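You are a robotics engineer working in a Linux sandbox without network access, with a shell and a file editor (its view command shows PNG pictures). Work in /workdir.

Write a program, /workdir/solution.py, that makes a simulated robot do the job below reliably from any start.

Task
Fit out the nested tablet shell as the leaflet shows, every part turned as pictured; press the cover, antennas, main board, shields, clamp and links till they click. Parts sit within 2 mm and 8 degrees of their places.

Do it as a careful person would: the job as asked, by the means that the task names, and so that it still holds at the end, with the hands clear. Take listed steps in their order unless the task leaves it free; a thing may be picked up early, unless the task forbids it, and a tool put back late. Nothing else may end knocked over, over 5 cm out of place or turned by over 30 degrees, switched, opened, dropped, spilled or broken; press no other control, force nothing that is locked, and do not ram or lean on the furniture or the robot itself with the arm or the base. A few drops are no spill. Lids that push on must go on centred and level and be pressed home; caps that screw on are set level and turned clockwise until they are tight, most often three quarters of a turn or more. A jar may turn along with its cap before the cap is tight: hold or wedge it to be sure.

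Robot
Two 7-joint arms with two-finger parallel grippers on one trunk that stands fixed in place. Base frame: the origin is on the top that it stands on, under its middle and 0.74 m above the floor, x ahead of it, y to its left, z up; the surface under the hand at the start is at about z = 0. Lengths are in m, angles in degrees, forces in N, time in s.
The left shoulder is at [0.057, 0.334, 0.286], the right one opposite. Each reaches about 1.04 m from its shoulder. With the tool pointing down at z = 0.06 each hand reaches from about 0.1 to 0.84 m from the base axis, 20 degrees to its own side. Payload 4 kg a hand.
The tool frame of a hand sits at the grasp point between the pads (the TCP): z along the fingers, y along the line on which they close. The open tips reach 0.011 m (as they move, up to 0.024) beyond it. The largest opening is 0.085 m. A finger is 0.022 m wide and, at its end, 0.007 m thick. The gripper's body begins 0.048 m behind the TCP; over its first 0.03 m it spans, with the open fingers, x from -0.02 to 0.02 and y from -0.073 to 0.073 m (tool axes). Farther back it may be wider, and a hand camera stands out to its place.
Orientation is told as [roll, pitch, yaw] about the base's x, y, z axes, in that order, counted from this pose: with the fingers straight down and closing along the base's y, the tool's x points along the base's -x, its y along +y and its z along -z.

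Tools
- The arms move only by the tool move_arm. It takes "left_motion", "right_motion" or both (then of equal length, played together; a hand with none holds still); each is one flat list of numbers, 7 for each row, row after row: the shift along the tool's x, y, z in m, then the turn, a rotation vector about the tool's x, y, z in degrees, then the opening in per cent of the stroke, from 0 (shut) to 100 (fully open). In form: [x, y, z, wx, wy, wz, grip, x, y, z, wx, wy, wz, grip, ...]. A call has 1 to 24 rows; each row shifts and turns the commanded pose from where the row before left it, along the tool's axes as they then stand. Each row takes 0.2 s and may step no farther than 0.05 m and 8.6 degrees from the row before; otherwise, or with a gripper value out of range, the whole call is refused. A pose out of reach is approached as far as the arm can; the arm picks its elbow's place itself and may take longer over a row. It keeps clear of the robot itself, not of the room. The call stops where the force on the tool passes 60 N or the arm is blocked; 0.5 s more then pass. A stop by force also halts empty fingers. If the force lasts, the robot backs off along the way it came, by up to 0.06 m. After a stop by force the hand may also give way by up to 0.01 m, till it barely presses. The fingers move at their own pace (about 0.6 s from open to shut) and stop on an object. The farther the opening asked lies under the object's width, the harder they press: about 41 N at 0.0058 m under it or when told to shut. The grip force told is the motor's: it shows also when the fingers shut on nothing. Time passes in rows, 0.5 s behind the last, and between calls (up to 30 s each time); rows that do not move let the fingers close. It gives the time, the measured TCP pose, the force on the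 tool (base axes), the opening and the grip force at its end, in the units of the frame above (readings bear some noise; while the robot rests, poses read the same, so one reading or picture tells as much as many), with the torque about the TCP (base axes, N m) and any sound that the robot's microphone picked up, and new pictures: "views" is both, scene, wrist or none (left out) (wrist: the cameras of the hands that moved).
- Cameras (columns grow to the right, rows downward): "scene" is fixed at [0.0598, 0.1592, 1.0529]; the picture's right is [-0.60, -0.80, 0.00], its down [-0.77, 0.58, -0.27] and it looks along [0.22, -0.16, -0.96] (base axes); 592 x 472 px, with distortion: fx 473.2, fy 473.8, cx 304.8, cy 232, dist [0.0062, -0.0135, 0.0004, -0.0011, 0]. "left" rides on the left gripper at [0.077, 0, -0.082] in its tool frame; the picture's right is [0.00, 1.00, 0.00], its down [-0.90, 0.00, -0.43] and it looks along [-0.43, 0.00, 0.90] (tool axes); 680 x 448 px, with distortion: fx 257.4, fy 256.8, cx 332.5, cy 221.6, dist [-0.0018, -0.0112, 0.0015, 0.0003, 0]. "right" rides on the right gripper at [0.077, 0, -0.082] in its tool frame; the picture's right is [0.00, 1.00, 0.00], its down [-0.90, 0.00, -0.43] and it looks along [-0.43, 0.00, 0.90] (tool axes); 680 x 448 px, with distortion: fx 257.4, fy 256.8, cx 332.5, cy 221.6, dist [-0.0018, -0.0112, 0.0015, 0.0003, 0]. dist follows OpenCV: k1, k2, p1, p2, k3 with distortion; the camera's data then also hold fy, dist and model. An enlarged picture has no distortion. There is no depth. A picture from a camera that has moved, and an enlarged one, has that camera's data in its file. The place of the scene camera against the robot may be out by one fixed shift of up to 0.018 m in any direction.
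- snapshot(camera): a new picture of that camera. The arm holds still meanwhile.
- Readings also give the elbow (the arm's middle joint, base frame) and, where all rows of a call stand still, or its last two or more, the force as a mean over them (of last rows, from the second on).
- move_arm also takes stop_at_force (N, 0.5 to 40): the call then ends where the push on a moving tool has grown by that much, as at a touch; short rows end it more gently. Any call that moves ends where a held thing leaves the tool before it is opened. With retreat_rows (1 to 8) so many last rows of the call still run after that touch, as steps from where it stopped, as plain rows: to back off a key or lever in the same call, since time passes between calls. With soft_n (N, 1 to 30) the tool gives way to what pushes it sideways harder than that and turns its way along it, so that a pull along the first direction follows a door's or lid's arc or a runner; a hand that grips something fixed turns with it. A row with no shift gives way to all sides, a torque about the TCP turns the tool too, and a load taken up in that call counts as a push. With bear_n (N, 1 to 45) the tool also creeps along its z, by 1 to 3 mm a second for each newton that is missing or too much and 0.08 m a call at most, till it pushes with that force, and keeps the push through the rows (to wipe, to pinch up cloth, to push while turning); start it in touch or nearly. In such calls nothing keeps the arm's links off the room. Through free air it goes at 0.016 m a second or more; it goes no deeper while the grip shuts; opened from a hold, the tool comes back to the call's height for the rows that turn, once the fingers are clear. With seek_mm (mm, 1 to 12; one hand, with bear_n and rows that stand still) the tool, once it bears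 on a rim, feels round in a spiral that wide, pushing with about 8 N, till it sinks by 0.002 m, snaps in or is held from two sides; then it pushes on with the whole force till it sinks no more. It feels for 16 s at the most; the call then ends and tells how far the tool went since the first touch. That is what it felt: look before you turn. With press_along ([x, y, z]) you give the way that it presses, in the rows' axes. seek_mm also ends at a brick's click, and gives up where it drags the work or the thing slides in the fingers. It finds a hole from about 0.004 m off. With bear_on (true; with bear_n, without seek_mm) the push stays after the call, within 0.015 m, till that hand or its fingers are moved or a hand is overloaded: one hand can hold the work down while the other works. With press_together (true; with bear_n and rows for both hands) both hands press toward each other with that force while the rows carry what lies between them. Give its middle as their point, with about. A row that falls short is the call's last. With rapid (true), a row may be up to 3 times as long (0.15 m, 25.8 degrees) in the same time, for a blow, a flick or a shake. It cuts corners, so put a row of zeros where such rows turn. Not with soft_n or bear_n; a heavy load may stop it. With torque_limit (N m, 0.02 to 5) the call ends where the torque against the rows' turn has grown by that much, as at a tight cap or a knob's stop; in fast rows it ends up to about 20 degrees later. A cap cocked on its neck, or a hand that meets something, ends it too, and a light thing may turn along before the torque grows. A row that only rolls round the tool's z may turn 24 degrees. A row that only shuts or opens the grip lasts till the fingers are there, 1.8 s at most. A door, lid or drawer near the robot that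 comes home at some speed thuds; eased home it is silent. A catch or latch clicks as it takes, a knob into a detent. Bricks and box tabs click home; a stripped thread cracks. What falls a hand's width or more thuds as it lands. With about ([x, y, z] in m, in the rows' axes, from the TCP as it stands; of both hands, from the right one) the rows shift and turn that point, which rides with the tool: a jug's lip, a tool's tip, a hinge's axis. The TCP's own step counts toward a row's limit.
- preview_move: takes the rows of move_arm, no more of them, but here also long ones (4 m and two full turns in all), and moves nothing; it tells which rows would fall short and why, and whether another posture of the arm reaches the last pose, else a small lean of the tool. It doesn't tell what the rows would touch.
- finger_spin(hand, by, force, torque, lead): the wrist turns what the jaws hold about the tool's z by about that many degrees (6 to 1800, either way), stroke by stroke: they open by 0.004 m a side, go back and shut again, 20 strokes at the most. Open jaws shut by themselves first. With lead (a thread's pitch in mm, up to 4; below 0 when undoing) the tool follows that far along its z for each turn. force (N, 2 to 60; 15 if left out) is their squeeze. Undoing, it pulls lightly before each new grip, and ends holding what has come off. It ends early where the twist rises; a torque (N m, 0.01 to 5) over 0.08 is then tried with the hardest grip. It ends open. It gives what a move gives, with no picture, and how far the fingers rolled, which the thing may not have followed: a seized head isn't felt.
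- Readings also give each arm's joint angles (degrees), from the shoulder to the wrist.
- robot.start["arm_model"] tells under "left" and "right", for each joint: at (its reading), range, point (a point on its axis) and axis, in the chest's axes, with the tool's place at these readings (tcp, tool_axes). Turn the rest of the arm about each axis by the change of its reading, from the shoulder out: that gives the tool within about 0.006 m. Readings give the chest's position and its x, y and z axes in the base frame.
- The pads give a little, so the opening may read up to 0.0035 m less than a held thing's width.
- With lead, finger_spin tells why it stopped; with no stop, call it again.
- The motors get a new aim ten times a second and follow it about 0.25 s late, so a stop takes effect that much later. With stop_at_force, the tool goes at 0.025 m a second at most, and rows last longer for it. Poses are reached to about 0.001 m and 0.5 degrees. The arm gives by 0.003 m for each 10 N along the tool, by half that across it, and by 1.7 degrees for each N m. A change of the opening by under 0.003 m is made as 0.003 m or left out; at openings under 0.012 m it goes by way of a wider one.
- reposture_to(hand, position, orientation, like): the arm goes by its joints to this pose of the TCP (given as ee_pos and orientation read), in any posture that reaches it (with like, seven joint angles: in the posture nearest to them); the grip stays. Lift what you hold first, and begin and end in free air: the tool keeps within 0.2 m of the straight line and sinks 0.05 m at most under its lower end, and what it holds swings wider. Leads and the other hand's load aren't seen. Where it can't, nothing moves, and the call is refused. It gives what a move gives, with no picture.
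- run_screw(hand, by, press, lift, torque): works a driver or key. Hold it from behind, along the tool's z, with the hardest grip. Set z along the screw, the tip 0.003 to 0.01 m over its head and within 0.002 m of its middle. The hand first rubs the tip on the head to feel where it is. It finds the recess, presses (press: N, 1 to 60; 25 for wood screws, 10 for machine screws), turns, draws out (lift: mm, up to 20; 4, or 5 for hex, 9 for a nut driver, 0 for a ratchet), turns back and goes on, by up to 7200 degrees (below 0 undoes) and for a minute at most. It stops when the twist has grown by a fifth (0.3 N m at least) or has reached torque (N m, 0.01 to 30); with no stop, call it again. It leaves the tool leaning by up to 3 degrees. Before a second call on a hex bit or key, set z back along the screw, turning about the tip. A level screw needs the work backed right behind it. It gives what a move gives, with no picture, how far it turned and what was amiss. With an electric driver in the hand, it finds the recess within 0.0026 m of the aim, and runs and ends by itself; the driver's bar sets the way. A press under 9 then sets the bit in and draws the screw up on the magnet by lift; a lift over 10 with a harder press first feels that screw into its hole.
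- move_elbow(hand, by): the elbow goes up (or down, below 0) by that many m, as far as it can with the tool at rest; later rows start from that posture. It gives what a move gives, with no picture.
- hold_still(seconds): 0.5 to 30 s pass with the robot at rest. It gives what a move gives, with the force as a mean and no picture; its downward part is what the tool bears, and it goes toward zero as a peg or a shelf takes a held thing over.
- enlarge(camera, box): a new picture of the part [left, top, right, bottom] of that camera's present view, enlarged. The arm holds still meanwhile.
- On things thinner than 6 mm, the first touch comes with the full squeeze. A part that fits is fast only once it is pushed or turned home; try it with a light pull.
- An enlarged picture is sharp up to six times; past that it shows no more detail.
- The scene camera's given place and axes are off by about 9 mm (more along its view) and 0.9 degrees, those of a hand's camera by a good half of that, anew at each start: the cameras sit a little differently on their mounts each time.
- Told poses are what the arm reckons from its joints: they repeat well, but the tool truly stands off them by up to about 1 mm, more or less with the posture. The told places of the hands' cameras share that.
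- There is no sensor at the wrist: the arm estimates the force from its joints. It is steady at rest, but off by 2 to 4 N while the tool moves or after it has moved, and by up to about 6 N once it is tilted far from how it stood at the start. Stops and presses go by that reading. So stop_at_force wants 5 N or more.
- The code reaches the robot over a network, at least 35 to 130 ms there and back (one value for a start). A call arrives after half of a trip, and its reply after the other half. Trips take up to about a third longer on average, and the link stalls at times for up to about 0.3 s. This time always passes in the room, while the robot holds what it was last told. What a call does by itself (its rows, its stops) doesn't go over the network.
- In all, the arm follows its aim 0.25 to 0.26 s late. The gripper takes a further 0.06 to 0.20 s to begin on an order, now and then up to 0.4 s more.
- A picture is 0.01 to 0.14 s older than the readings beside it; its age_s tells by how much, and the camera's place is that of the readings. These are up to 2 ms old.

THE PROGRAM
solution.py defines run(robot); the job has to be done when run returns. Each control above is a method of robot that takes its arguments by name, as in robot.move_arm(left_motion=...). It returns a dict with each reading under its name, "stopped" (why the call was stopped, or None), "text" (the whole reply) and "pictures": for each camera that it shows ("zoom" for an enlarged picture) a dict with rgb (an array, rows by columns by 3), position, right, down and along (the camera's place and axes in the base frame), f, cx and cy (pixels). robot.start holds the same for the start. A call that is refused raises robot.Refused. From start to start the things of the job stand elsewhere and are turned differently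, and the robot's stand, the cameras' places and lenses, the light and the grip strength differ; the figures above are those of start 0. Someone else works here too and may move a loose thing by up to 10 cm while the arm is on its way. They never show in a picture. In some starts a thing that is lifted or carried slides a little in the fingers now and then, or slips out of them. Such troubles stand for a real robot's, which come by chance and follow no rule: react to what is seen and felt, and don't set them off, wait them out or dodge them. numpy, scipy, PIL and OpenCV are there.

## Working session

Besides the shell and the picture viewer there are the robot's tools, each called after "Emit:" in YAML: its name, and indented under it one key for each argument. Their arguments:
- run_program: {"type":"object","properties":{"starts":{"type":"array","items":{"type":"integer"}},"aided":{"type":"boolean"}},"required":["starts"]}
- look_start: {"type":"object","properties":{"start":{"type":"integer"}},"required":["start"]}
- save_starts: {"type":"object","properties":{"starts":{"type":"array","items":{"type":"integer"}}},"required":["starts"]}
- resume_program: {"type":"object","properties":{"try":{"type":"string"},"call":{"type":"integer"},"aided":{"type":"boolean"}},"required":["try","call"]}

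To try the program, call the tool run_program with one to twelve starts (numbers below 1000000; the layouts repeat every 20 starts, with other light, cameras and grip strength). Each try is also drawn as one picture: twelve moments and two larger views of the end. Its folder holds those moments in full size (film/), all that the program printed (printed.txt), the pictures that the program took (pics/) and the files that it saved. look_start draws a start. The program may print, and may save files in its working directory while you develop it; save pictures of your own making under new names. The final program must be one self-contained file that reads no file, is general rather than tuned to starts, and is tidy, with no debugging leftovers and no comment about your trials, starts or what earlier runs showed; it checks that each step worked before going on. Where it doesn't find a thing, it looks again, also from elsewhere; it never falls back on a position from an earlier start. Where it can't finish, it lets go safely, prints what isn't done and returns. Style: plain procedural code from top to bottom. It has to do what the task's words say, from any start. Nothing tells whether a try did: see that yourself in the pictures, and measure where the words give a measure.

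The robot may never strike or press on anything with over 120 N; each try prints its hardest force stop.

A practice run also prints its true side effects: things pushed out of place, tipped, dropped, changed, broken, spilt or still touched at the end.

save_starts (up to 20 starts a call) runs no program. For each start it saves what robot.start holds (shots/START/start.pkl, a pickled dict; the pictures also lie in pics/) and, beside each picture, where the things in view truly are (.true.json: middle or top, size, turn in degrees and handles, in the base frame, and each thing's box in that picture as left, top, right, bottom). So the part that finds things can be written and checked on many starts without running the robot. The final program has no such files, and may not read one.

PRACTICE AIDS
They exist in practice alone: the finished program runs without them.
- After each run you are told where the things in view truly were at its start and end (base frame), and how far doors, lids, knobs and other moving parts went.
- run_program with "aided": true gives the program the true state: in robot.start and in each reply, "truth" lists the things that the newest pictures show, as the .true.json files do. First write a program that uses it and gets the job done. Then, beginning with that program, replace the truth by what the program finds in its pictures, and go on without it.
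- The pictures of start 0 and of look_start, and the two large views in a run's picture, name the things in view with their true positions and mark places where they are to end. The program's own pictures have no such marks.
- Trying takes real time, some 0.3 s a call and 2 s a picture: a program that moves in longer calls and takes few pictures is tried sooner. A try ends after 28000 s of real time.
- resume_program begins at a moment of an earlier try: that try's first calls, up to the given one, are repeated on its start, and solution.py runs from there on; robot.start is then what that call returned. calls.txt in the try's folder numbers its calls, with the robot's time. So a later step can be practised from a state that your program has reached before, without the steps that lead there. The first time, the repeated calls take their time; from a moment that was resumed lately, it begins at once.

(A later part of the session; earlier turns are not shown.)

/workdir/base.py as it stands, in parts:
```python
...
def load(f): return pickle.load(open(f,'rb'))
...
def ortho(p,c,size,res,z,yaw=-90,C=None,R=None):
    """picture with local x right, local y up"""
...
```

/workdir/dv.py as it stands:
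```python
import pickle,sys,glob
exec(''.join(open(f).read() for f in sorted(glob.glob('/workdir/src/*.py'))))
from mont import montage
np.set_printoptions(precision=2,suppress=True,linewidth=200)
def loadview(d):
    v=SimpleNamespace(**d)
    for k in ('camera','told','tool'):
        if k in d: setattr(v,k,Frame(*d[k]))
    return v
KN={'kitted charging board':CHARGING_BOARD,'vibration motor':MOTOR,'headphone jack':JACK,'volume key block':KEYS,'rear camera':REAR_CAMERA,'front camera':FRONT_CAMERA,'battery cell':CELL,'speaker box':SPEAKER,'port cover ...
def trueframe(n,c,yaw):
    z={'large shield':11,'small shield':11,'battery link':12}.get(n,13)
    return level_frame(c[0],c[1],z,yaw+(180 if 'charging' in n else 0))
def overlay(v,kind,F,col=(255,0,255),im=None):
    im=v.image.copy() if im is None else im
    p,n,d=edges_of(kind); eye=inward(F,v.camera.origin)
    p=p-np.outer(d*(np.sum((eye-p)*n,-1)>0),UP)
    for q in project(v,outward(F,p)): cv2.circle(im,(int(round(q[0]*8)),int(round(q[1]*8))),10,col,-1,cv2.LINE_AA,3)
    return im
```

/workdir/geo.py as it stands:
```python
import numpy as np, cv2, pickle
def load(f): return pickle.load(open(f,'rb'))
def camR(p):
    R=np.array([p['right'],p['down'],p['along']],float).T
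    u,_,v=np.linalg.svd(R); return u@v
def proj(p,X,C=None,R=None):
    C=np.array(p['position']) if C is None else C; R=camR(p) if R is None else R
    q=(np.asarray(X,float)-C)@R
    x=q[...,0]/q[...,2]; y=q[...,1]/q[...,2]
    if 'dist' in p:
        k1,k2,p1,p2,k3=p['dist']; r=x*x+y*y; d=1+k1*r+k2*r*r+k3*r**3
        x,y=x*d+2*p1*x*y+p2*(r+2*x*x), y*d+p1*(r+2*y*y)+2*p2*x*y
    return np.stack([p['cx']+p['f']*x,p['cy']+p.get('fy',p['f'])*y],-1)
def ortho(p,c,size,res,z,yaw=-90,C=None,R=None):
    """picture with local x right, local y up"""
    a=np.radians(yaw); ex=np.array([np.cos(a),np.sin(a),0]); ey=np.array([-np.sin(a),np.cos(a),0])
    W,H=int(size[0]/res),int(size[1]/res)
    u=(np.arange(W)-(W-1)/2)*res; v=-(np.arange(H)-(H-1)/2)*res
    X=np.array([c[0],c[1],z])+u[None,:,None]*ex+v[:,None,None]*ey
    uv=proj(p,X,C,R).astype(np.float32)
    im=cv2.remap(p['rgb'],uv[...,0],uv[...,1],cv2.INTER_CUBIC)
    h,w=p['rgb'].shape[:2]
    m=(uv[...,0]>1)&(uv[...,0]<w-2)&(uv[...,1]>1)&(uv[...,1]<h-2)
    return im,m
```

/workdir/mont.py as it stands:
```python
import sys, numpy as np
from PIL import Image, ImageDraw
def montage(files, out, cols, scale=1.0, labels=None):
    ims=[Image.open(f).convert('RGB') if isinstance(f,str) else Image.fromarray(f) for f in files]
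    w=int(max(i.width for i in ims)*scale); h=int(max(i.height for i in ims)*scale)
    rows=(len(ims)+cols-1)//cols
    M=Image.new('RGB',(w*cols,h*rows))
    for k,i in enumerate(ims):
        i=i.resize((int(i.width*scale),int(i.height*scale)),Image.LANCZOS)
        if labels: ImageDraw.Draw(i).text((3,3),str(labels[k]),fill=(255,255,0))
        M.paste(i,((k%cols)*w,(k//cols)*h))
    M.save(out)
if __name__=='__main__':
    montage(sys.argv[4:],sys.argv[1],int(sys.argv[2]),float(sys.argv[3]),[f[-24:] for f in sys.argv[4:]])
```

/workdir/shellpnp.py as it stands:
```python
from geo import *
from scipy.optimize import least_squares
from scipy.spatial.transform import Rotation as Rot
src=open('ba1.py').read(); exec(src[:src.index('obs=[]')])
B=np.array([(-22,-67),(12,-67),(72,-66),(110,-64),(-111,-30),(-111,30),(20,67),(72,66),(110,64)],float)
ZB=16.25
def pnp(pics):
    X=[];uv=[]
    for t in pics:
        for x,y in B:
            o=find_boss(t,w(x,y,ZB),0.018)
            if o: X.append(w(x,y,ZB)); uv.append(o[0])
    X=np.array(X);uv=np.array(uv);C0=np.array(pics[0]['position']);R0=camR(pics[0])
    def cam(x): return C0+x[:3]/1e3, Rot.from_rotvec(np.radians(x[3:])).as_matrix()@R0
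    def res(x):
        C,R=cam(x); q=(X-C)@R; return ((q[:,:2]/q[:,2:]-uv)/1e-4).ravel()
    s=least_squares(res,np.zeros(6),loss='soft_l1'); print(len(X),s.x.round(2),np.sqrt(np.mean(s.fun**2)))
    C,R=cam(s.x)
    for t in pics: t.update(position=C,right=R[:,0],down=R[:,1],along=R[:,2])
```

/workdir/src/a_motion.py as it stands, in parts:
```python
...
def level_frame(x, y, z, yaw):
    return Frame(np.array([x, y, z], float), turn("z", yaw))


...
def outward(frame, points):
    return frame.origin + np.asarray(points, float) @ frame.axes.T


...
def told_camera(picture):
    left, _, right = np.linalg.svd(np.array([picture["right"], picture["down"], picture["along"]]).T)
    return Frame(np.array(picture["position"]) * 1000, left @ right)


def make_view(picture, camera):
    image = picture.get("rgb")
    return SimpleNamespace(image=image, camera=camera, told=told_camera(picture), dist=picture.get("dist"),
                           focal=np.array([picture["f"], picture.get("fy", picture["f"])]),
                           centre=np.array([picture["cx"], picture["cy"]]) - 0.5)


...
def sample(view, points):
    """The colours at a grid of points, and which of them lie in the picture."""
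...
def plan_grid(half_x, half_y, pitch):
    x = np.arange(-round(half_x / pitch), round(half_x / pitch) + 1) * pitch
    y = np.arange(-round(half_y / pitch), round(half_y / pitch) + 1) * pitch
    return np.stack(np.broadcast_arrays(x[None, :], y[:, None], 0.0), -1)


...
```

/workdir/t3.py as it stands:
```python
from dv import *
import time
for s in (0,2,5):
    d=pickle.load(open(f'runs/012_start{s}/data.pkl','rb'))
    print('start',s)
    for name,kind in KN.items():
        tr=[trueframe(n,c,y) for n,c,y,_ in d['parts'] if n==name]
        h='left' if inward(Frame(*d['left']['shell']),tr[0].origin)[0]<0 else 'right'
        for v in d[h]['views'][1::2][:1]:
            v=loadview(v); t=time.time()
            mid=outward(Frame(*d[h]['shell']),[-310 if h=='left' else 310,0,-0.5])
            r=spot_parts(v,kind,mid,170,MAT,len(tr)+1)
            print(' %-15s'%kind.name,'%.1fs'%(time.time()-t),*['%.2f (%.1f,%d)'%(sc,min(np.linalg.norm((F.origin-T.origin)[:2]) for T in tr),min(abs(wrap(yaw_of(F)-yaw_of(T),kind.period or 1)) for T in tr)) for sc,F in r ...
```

View /workdir/v/a.png

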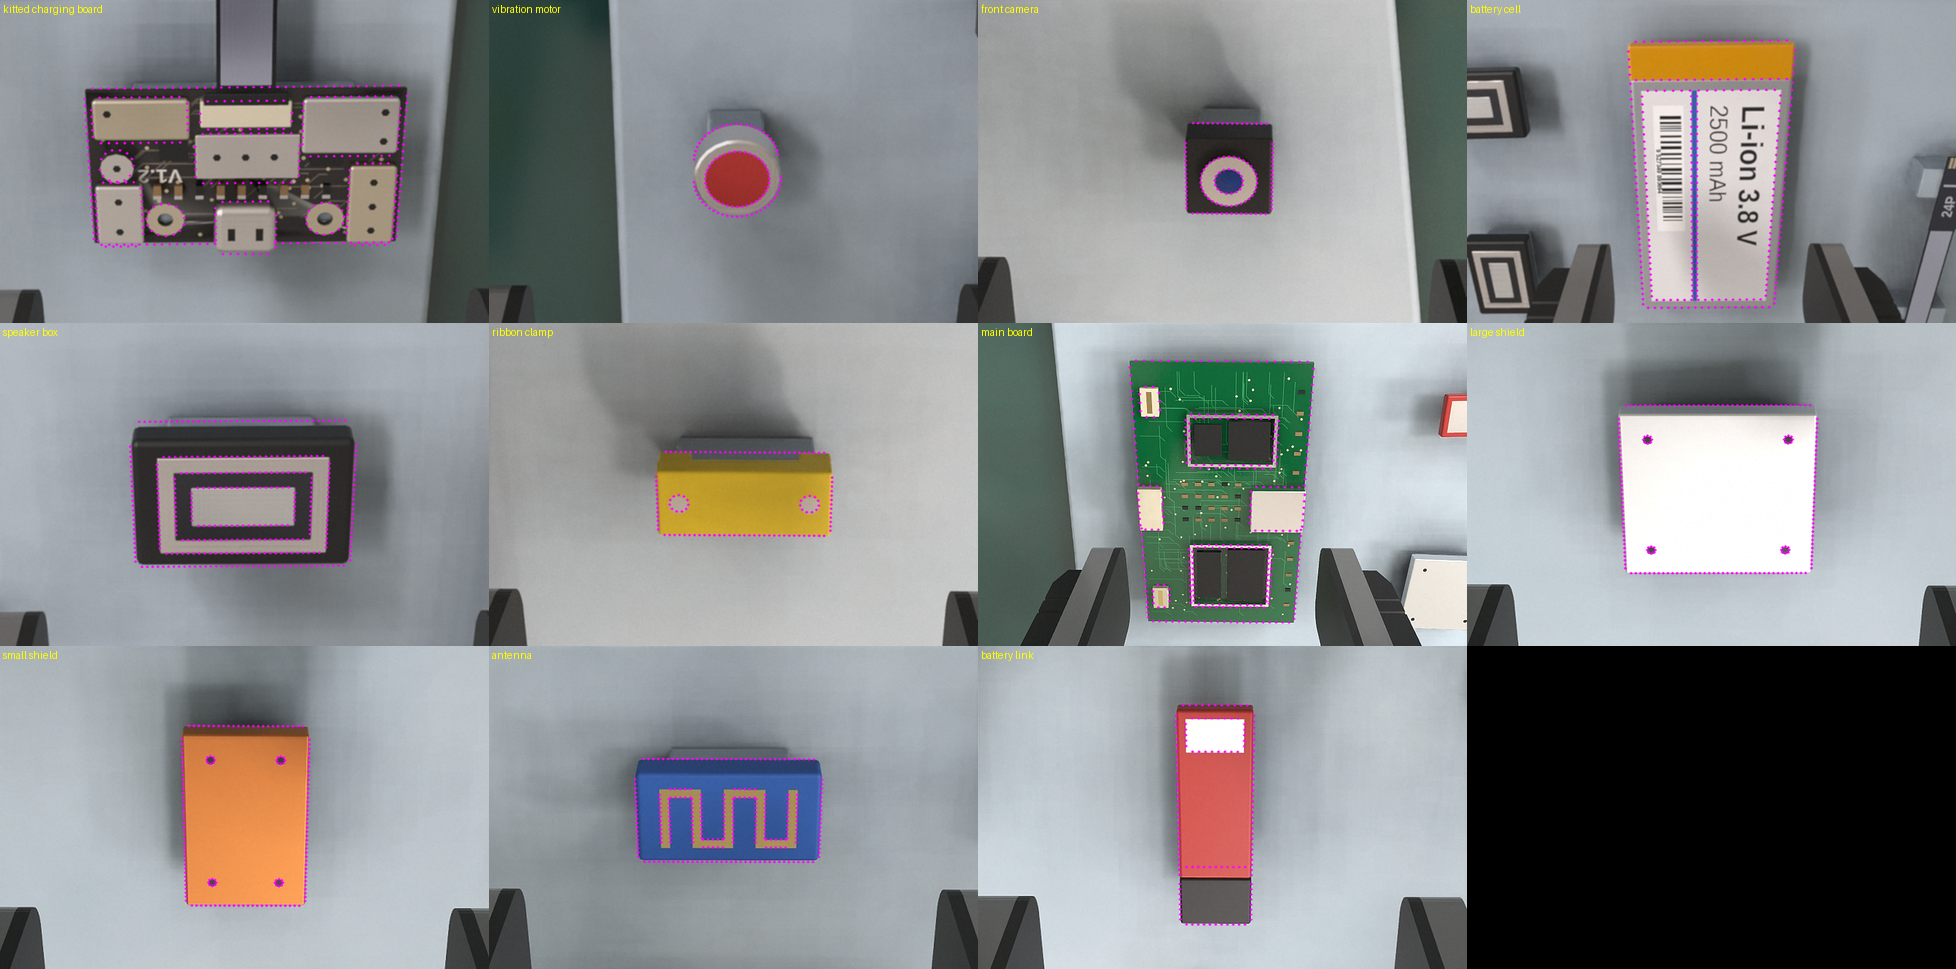

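```bash
cd /workdir; cat m1.py; ls -la v | head -60
```

```text
from shellpnp import *
from PIL import Image
data=load('runs/008_start0/data.pkl')
for whole,tiles in data: pnp([whole]+tiles)
pickle.dump(data,open('v/shelldata.pkl','wb'))
def mosaic(k,c,size,res,z):
    whole,tiles=data[k]
    ref,m0=ortho(whole,c,size,res,z); out=ref.copy()
    for t in tiles:
        im,m=ortho(t,c,size,res,z); m&=m0
        if m.sum()>100:
            g=np.median(ref[m].astype(float).sum(1)/(im[m].astype(float).sum(1)+1)); out[m]=np.clip(im[m]*g,0,255)
    return out
o=mosaic(0,(0.32,0.03),(0.27,0.18),0.00015,0.0135)
Image.fromarray(o).save('v/o.png')
total 53640
drwxr-xr-x 2 agent agent     4096 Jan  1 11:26 .
drwxr-xr-x 8 agent agent     4096 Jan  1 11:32 ..
-rw-r--r-- 1 agent agent  2073111 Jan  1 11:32 a.png
-rw-r--r-- 1 agent agent  1940625 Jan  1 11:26 b.png
-rw-r--r-- 1 agent agent    26014 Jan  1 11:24 layouts.pkl
-rw-r--r-- 1 agent agent  1360035 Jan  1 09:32 leafs.png
-rw-r--r-- 1 agent agent  1205852 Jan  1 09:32 leafs2.png
-rw-r--r-- 1 agent agent  1421815 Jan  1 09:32 leafs3.png
-rw-r--r-- 1 agent agent  2035791 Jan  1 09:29 m1.png
-rw-r--r-- 1 agent agent  2914297 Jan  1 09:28 m2.png
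-rw-r--r-- 1 agent agent  1418210 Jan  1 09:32 ml1s.png
-rw-r--r-- 1 agent agent  1853622 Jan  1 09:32 mr1s.png
-rw-r--r-- 1 agent agent   884426 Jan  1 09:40 o.png
-rw-r--r-- 1 agent agent    10730 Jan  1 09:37 obs.pkl
-rw-r--r-- 1 agent agent  1087302 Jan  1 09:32 sh1s.png
-rw-r--r-- 1 agent agent 36651231 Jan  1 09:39 shelldata.pkl
```

```bash
cd /workdir && python3 - <<'EOF'
from PIL import Image
import numpy as np
a=np.array(Image.open('v/o.png')).astype(float)
print(a.shape)
b=np.clip((a/110)**0.9*255*0.9,0,255).astype(np.uint8)
Image.fromarray(b).save('v/a.png')
EOF
```

```text
(1440, 1600, 3)
```

View /workdir/v/a.png

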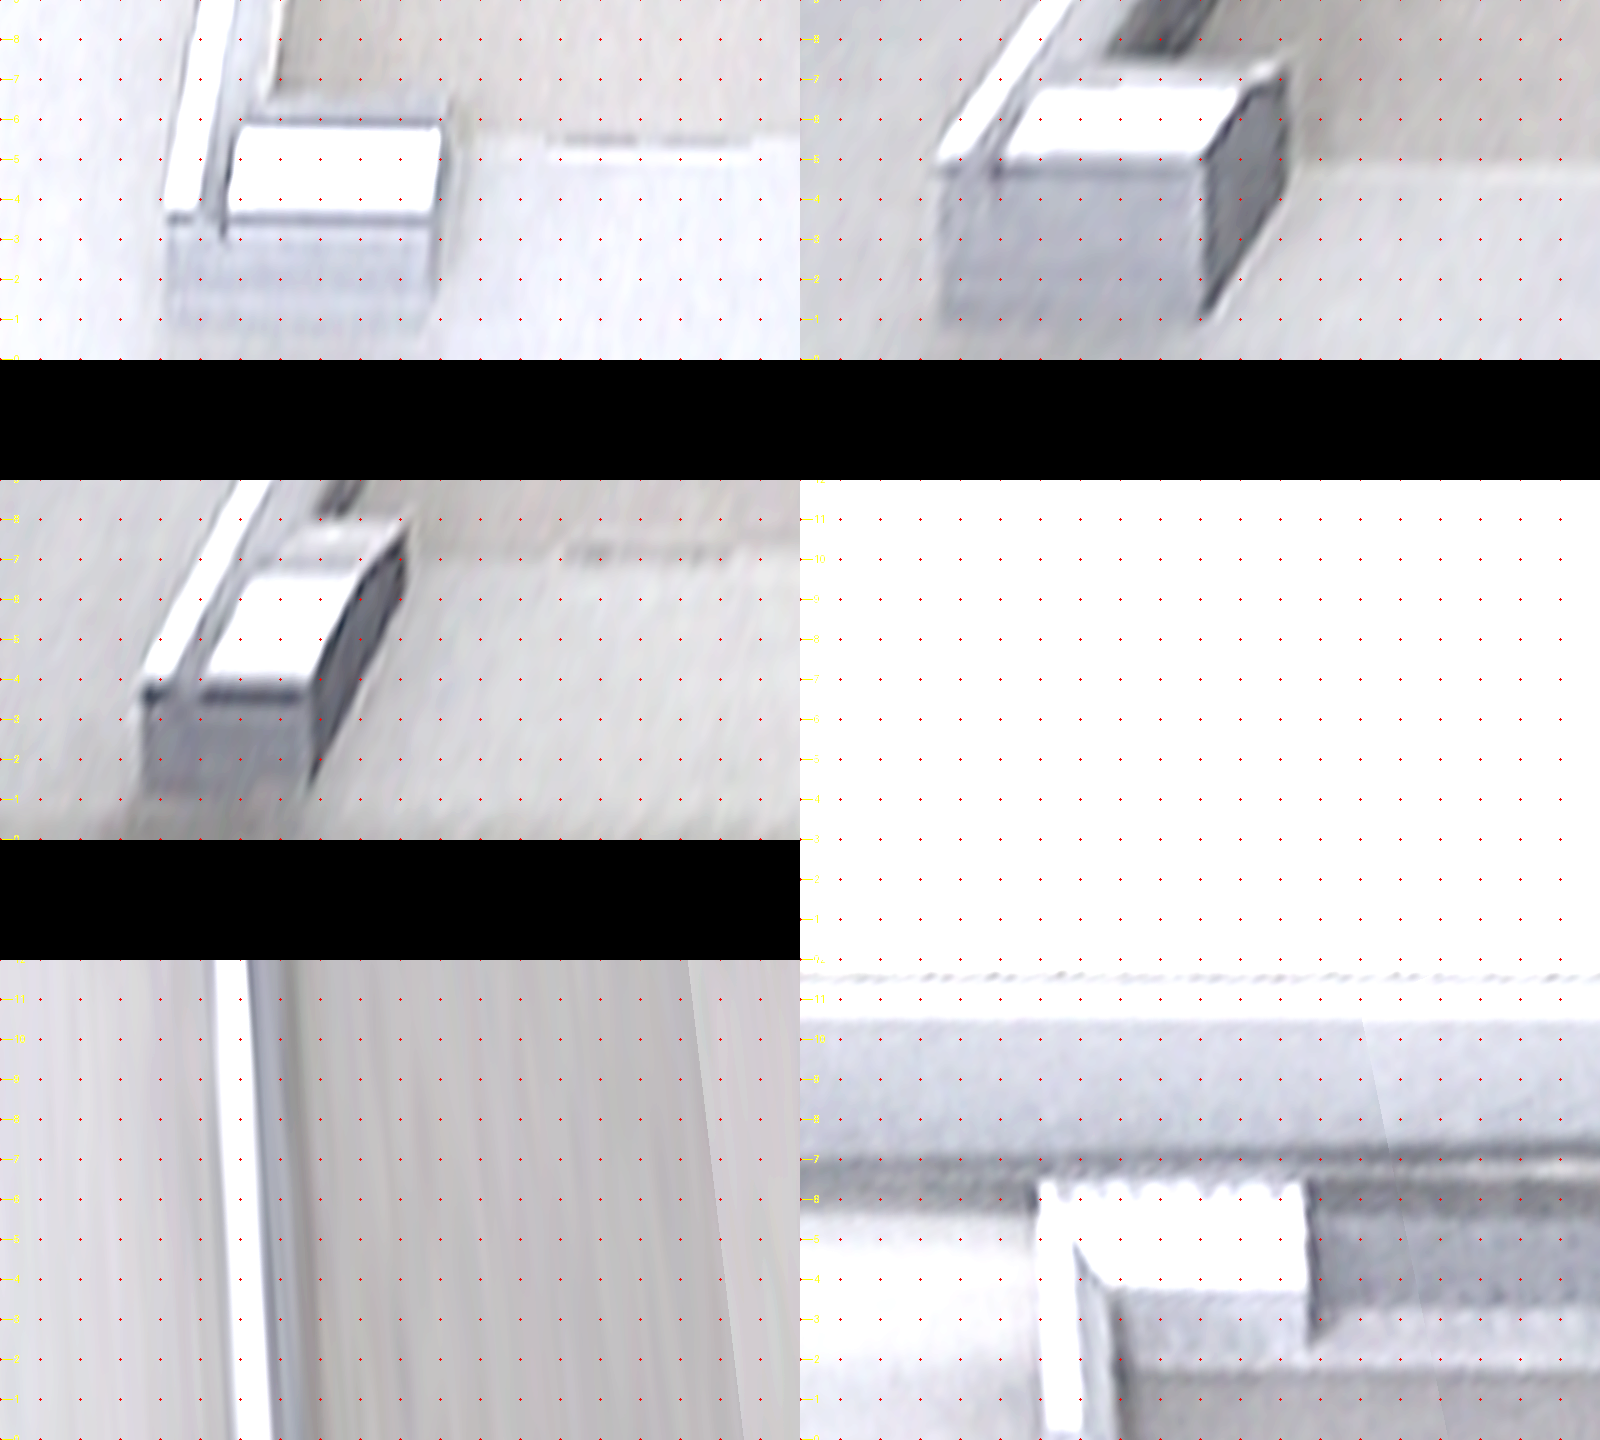

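```bash
cd /workdir && cat > t5.py <<'EOF'
from shellpnp import *
from PIL import Image
data=pickle.load(open('v/shelldata.pkl','rb'))
def mosaic(k,c,size,res,z):
    whole,tiles=data[k]
    ref,m0=ortho(whole,c,size,res,z); out=ref.copy()
    for t in tiles:
        im,m=ortho(t,c,size,res,z); m&=m0
        if m.sum()>100:
            g=np.median(ref[m].astype(float).sum(1)/(im[m].astype(float).sum(1)+1)); out[m]=np.clip(im[m]*g,0,255)
    return out
o=mosaic(0,(0.32,0.03),(0.25,0.16),0.000125,0.016)
o=np.clip((o/255.)**0.8*400,0,255).astype(np.uint8)
Image.fromarray(o).save('v/shellmap.png'); print(o.shape)
EOF
python3 t5.py
```

```text
(1280, 2000, 3)
```

View /workdir/v/shellmap.png

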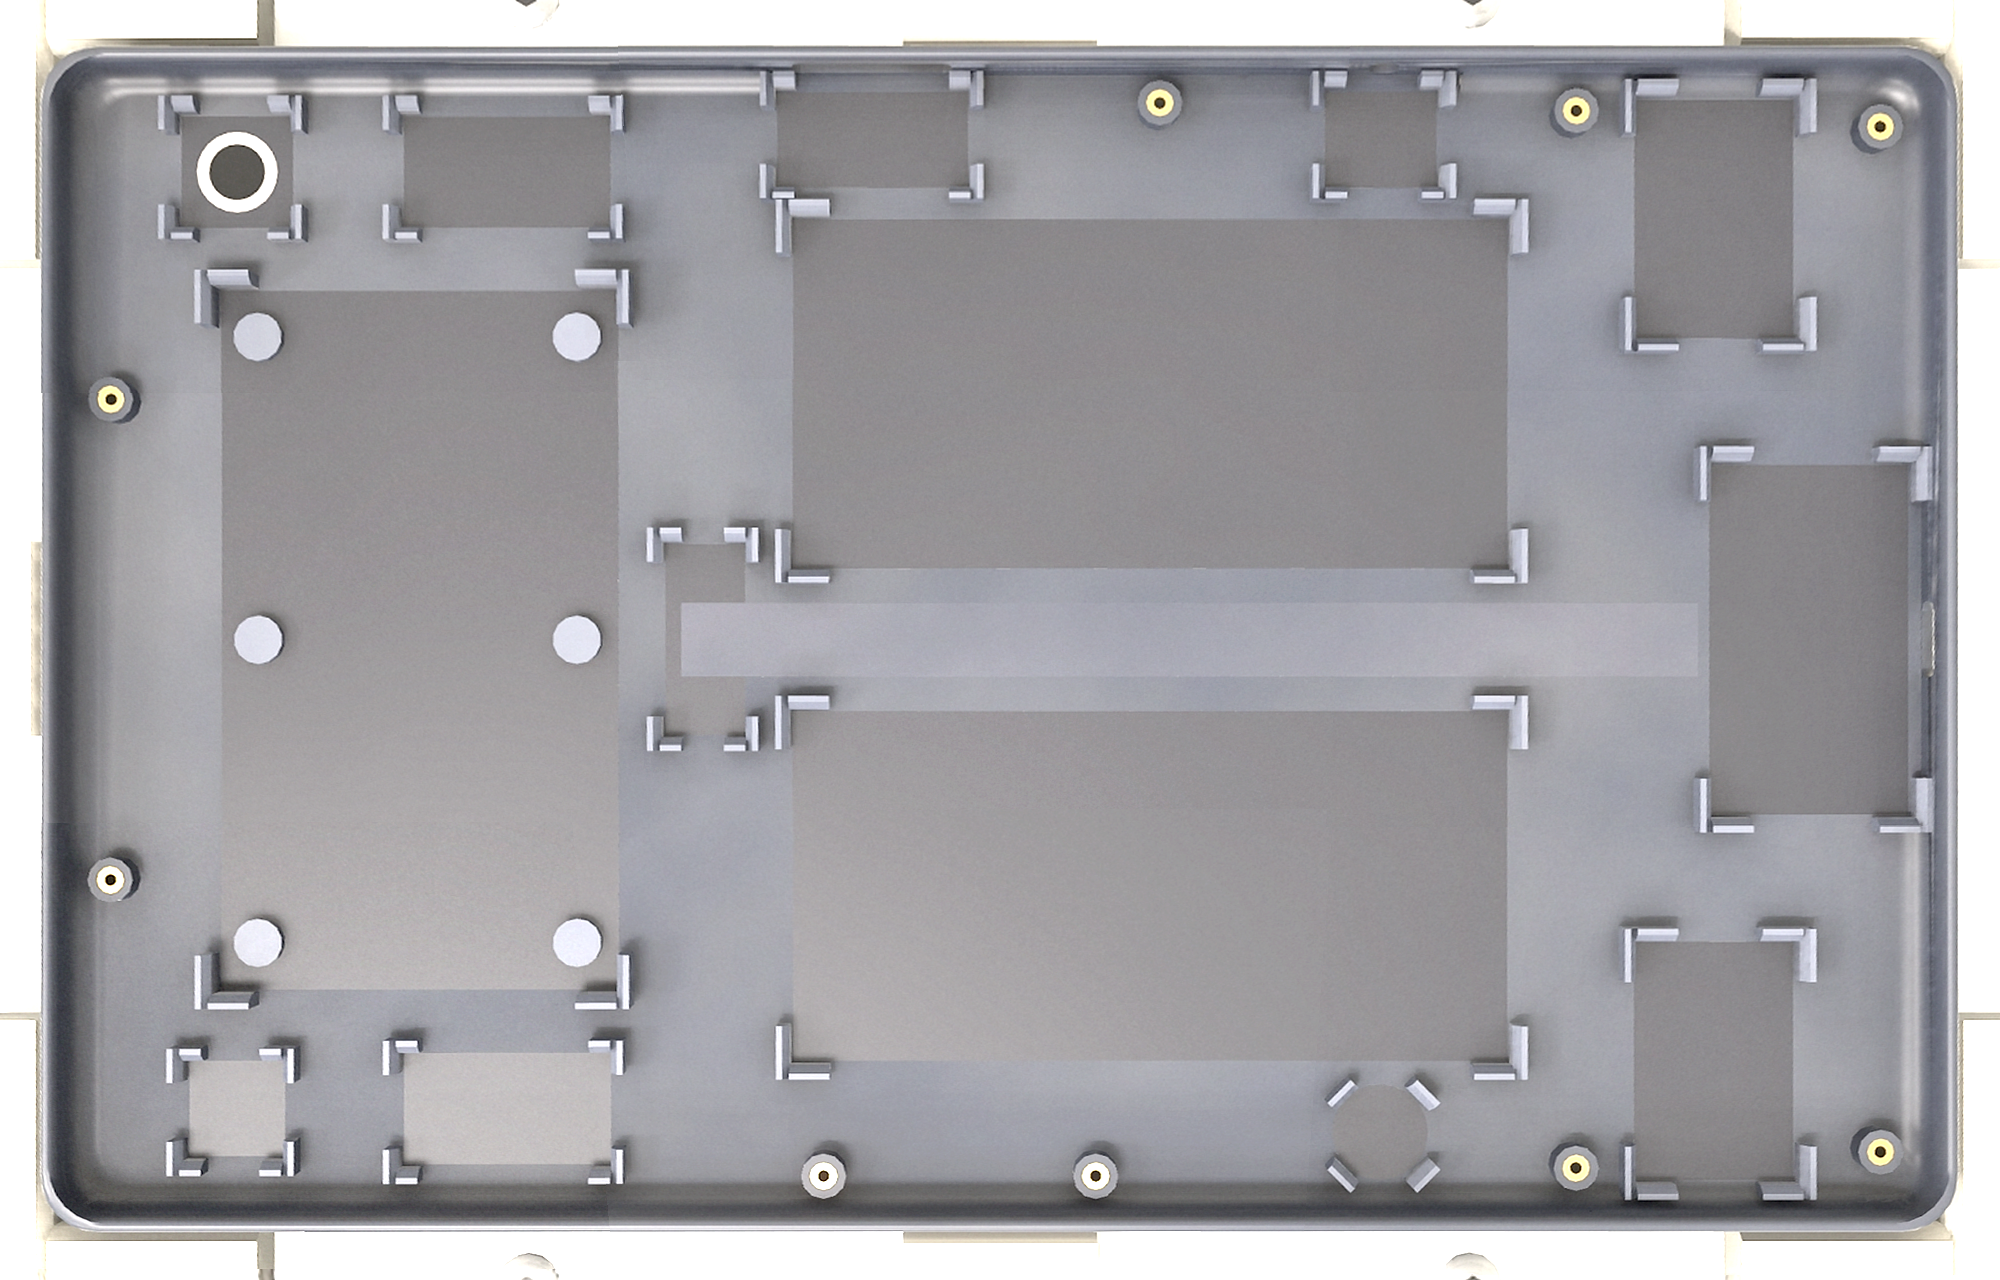

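```bash
cd /workdir && cat > t1.py <<'EOF'
from dv import *
L=pickle.load(open('v/layouts.pkl','rb'))
fix={0:(320,30),11:(320,0),14:(320,30),19:(320,30),1:(285,80)}
ims=[]
for s in range(20):
    d=pickle.load(open(f'shots/{s}/start.pkl','rb'))
    S=level_frame(*(fix.get(s) or L[s]['shell'][0][:2]),0,-90)
    g=plan_grid(480,250,2.0)[::-1]+[0,100,0]
    G=outward(S,g)
    p=d['pictures']['scene']; v=make_view(p,told_camera(p))
    c,ins=sample(v,G)
    im=c.astype(np.uint8).copy()
    for y in (150,200,250): cv2.line(im,(0,(350-y)//2),(480,(350-y)//2),(255,255,0) if y==200 else (255,0,0),1)
    for x in (-300,0,300): cv2.line(im,(240+x//2,0),(240+x//2,250),(255,0,255),1)
    ims.append(im)
    print(s,v.camera.origin)
montage(ims,'v/a.png',4,1,list(range(20)))
EOF
python3 t1.py
```

```text
0 [  59.8  159.2 1052.9]
1 [ -20.9  -41.6 1060.2]
2 [  69.9  -82.7 1079.4]
3 [-198.1  392.   711. ]
4 [ 60.1 942.7 503.5]
5 [  83.   -14.9 1042.3]
6 [ 62.9 859.6 422.8]
7 [ 13.  895.3 354.2]
8 [-367.2  352.8  490.6]
9 [  85.2   97.3 1089.7]
10 [-399.1  814.5  346.6]
11 [ 71.  878.9 317.4]
12 [-356.2 1034.3  400.4]
13 [  18.5  -59.3 1030.8]
14 [116.5 883.2 325.6]
15 [112.4 888.9 405.3]
16 [-390.1 1086.6  480.2]
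17 [201.8 940.3 510.4]
18 [-443.9 1050.4  401.8]
19 [ 118.5  -40.1 1083.6]
```

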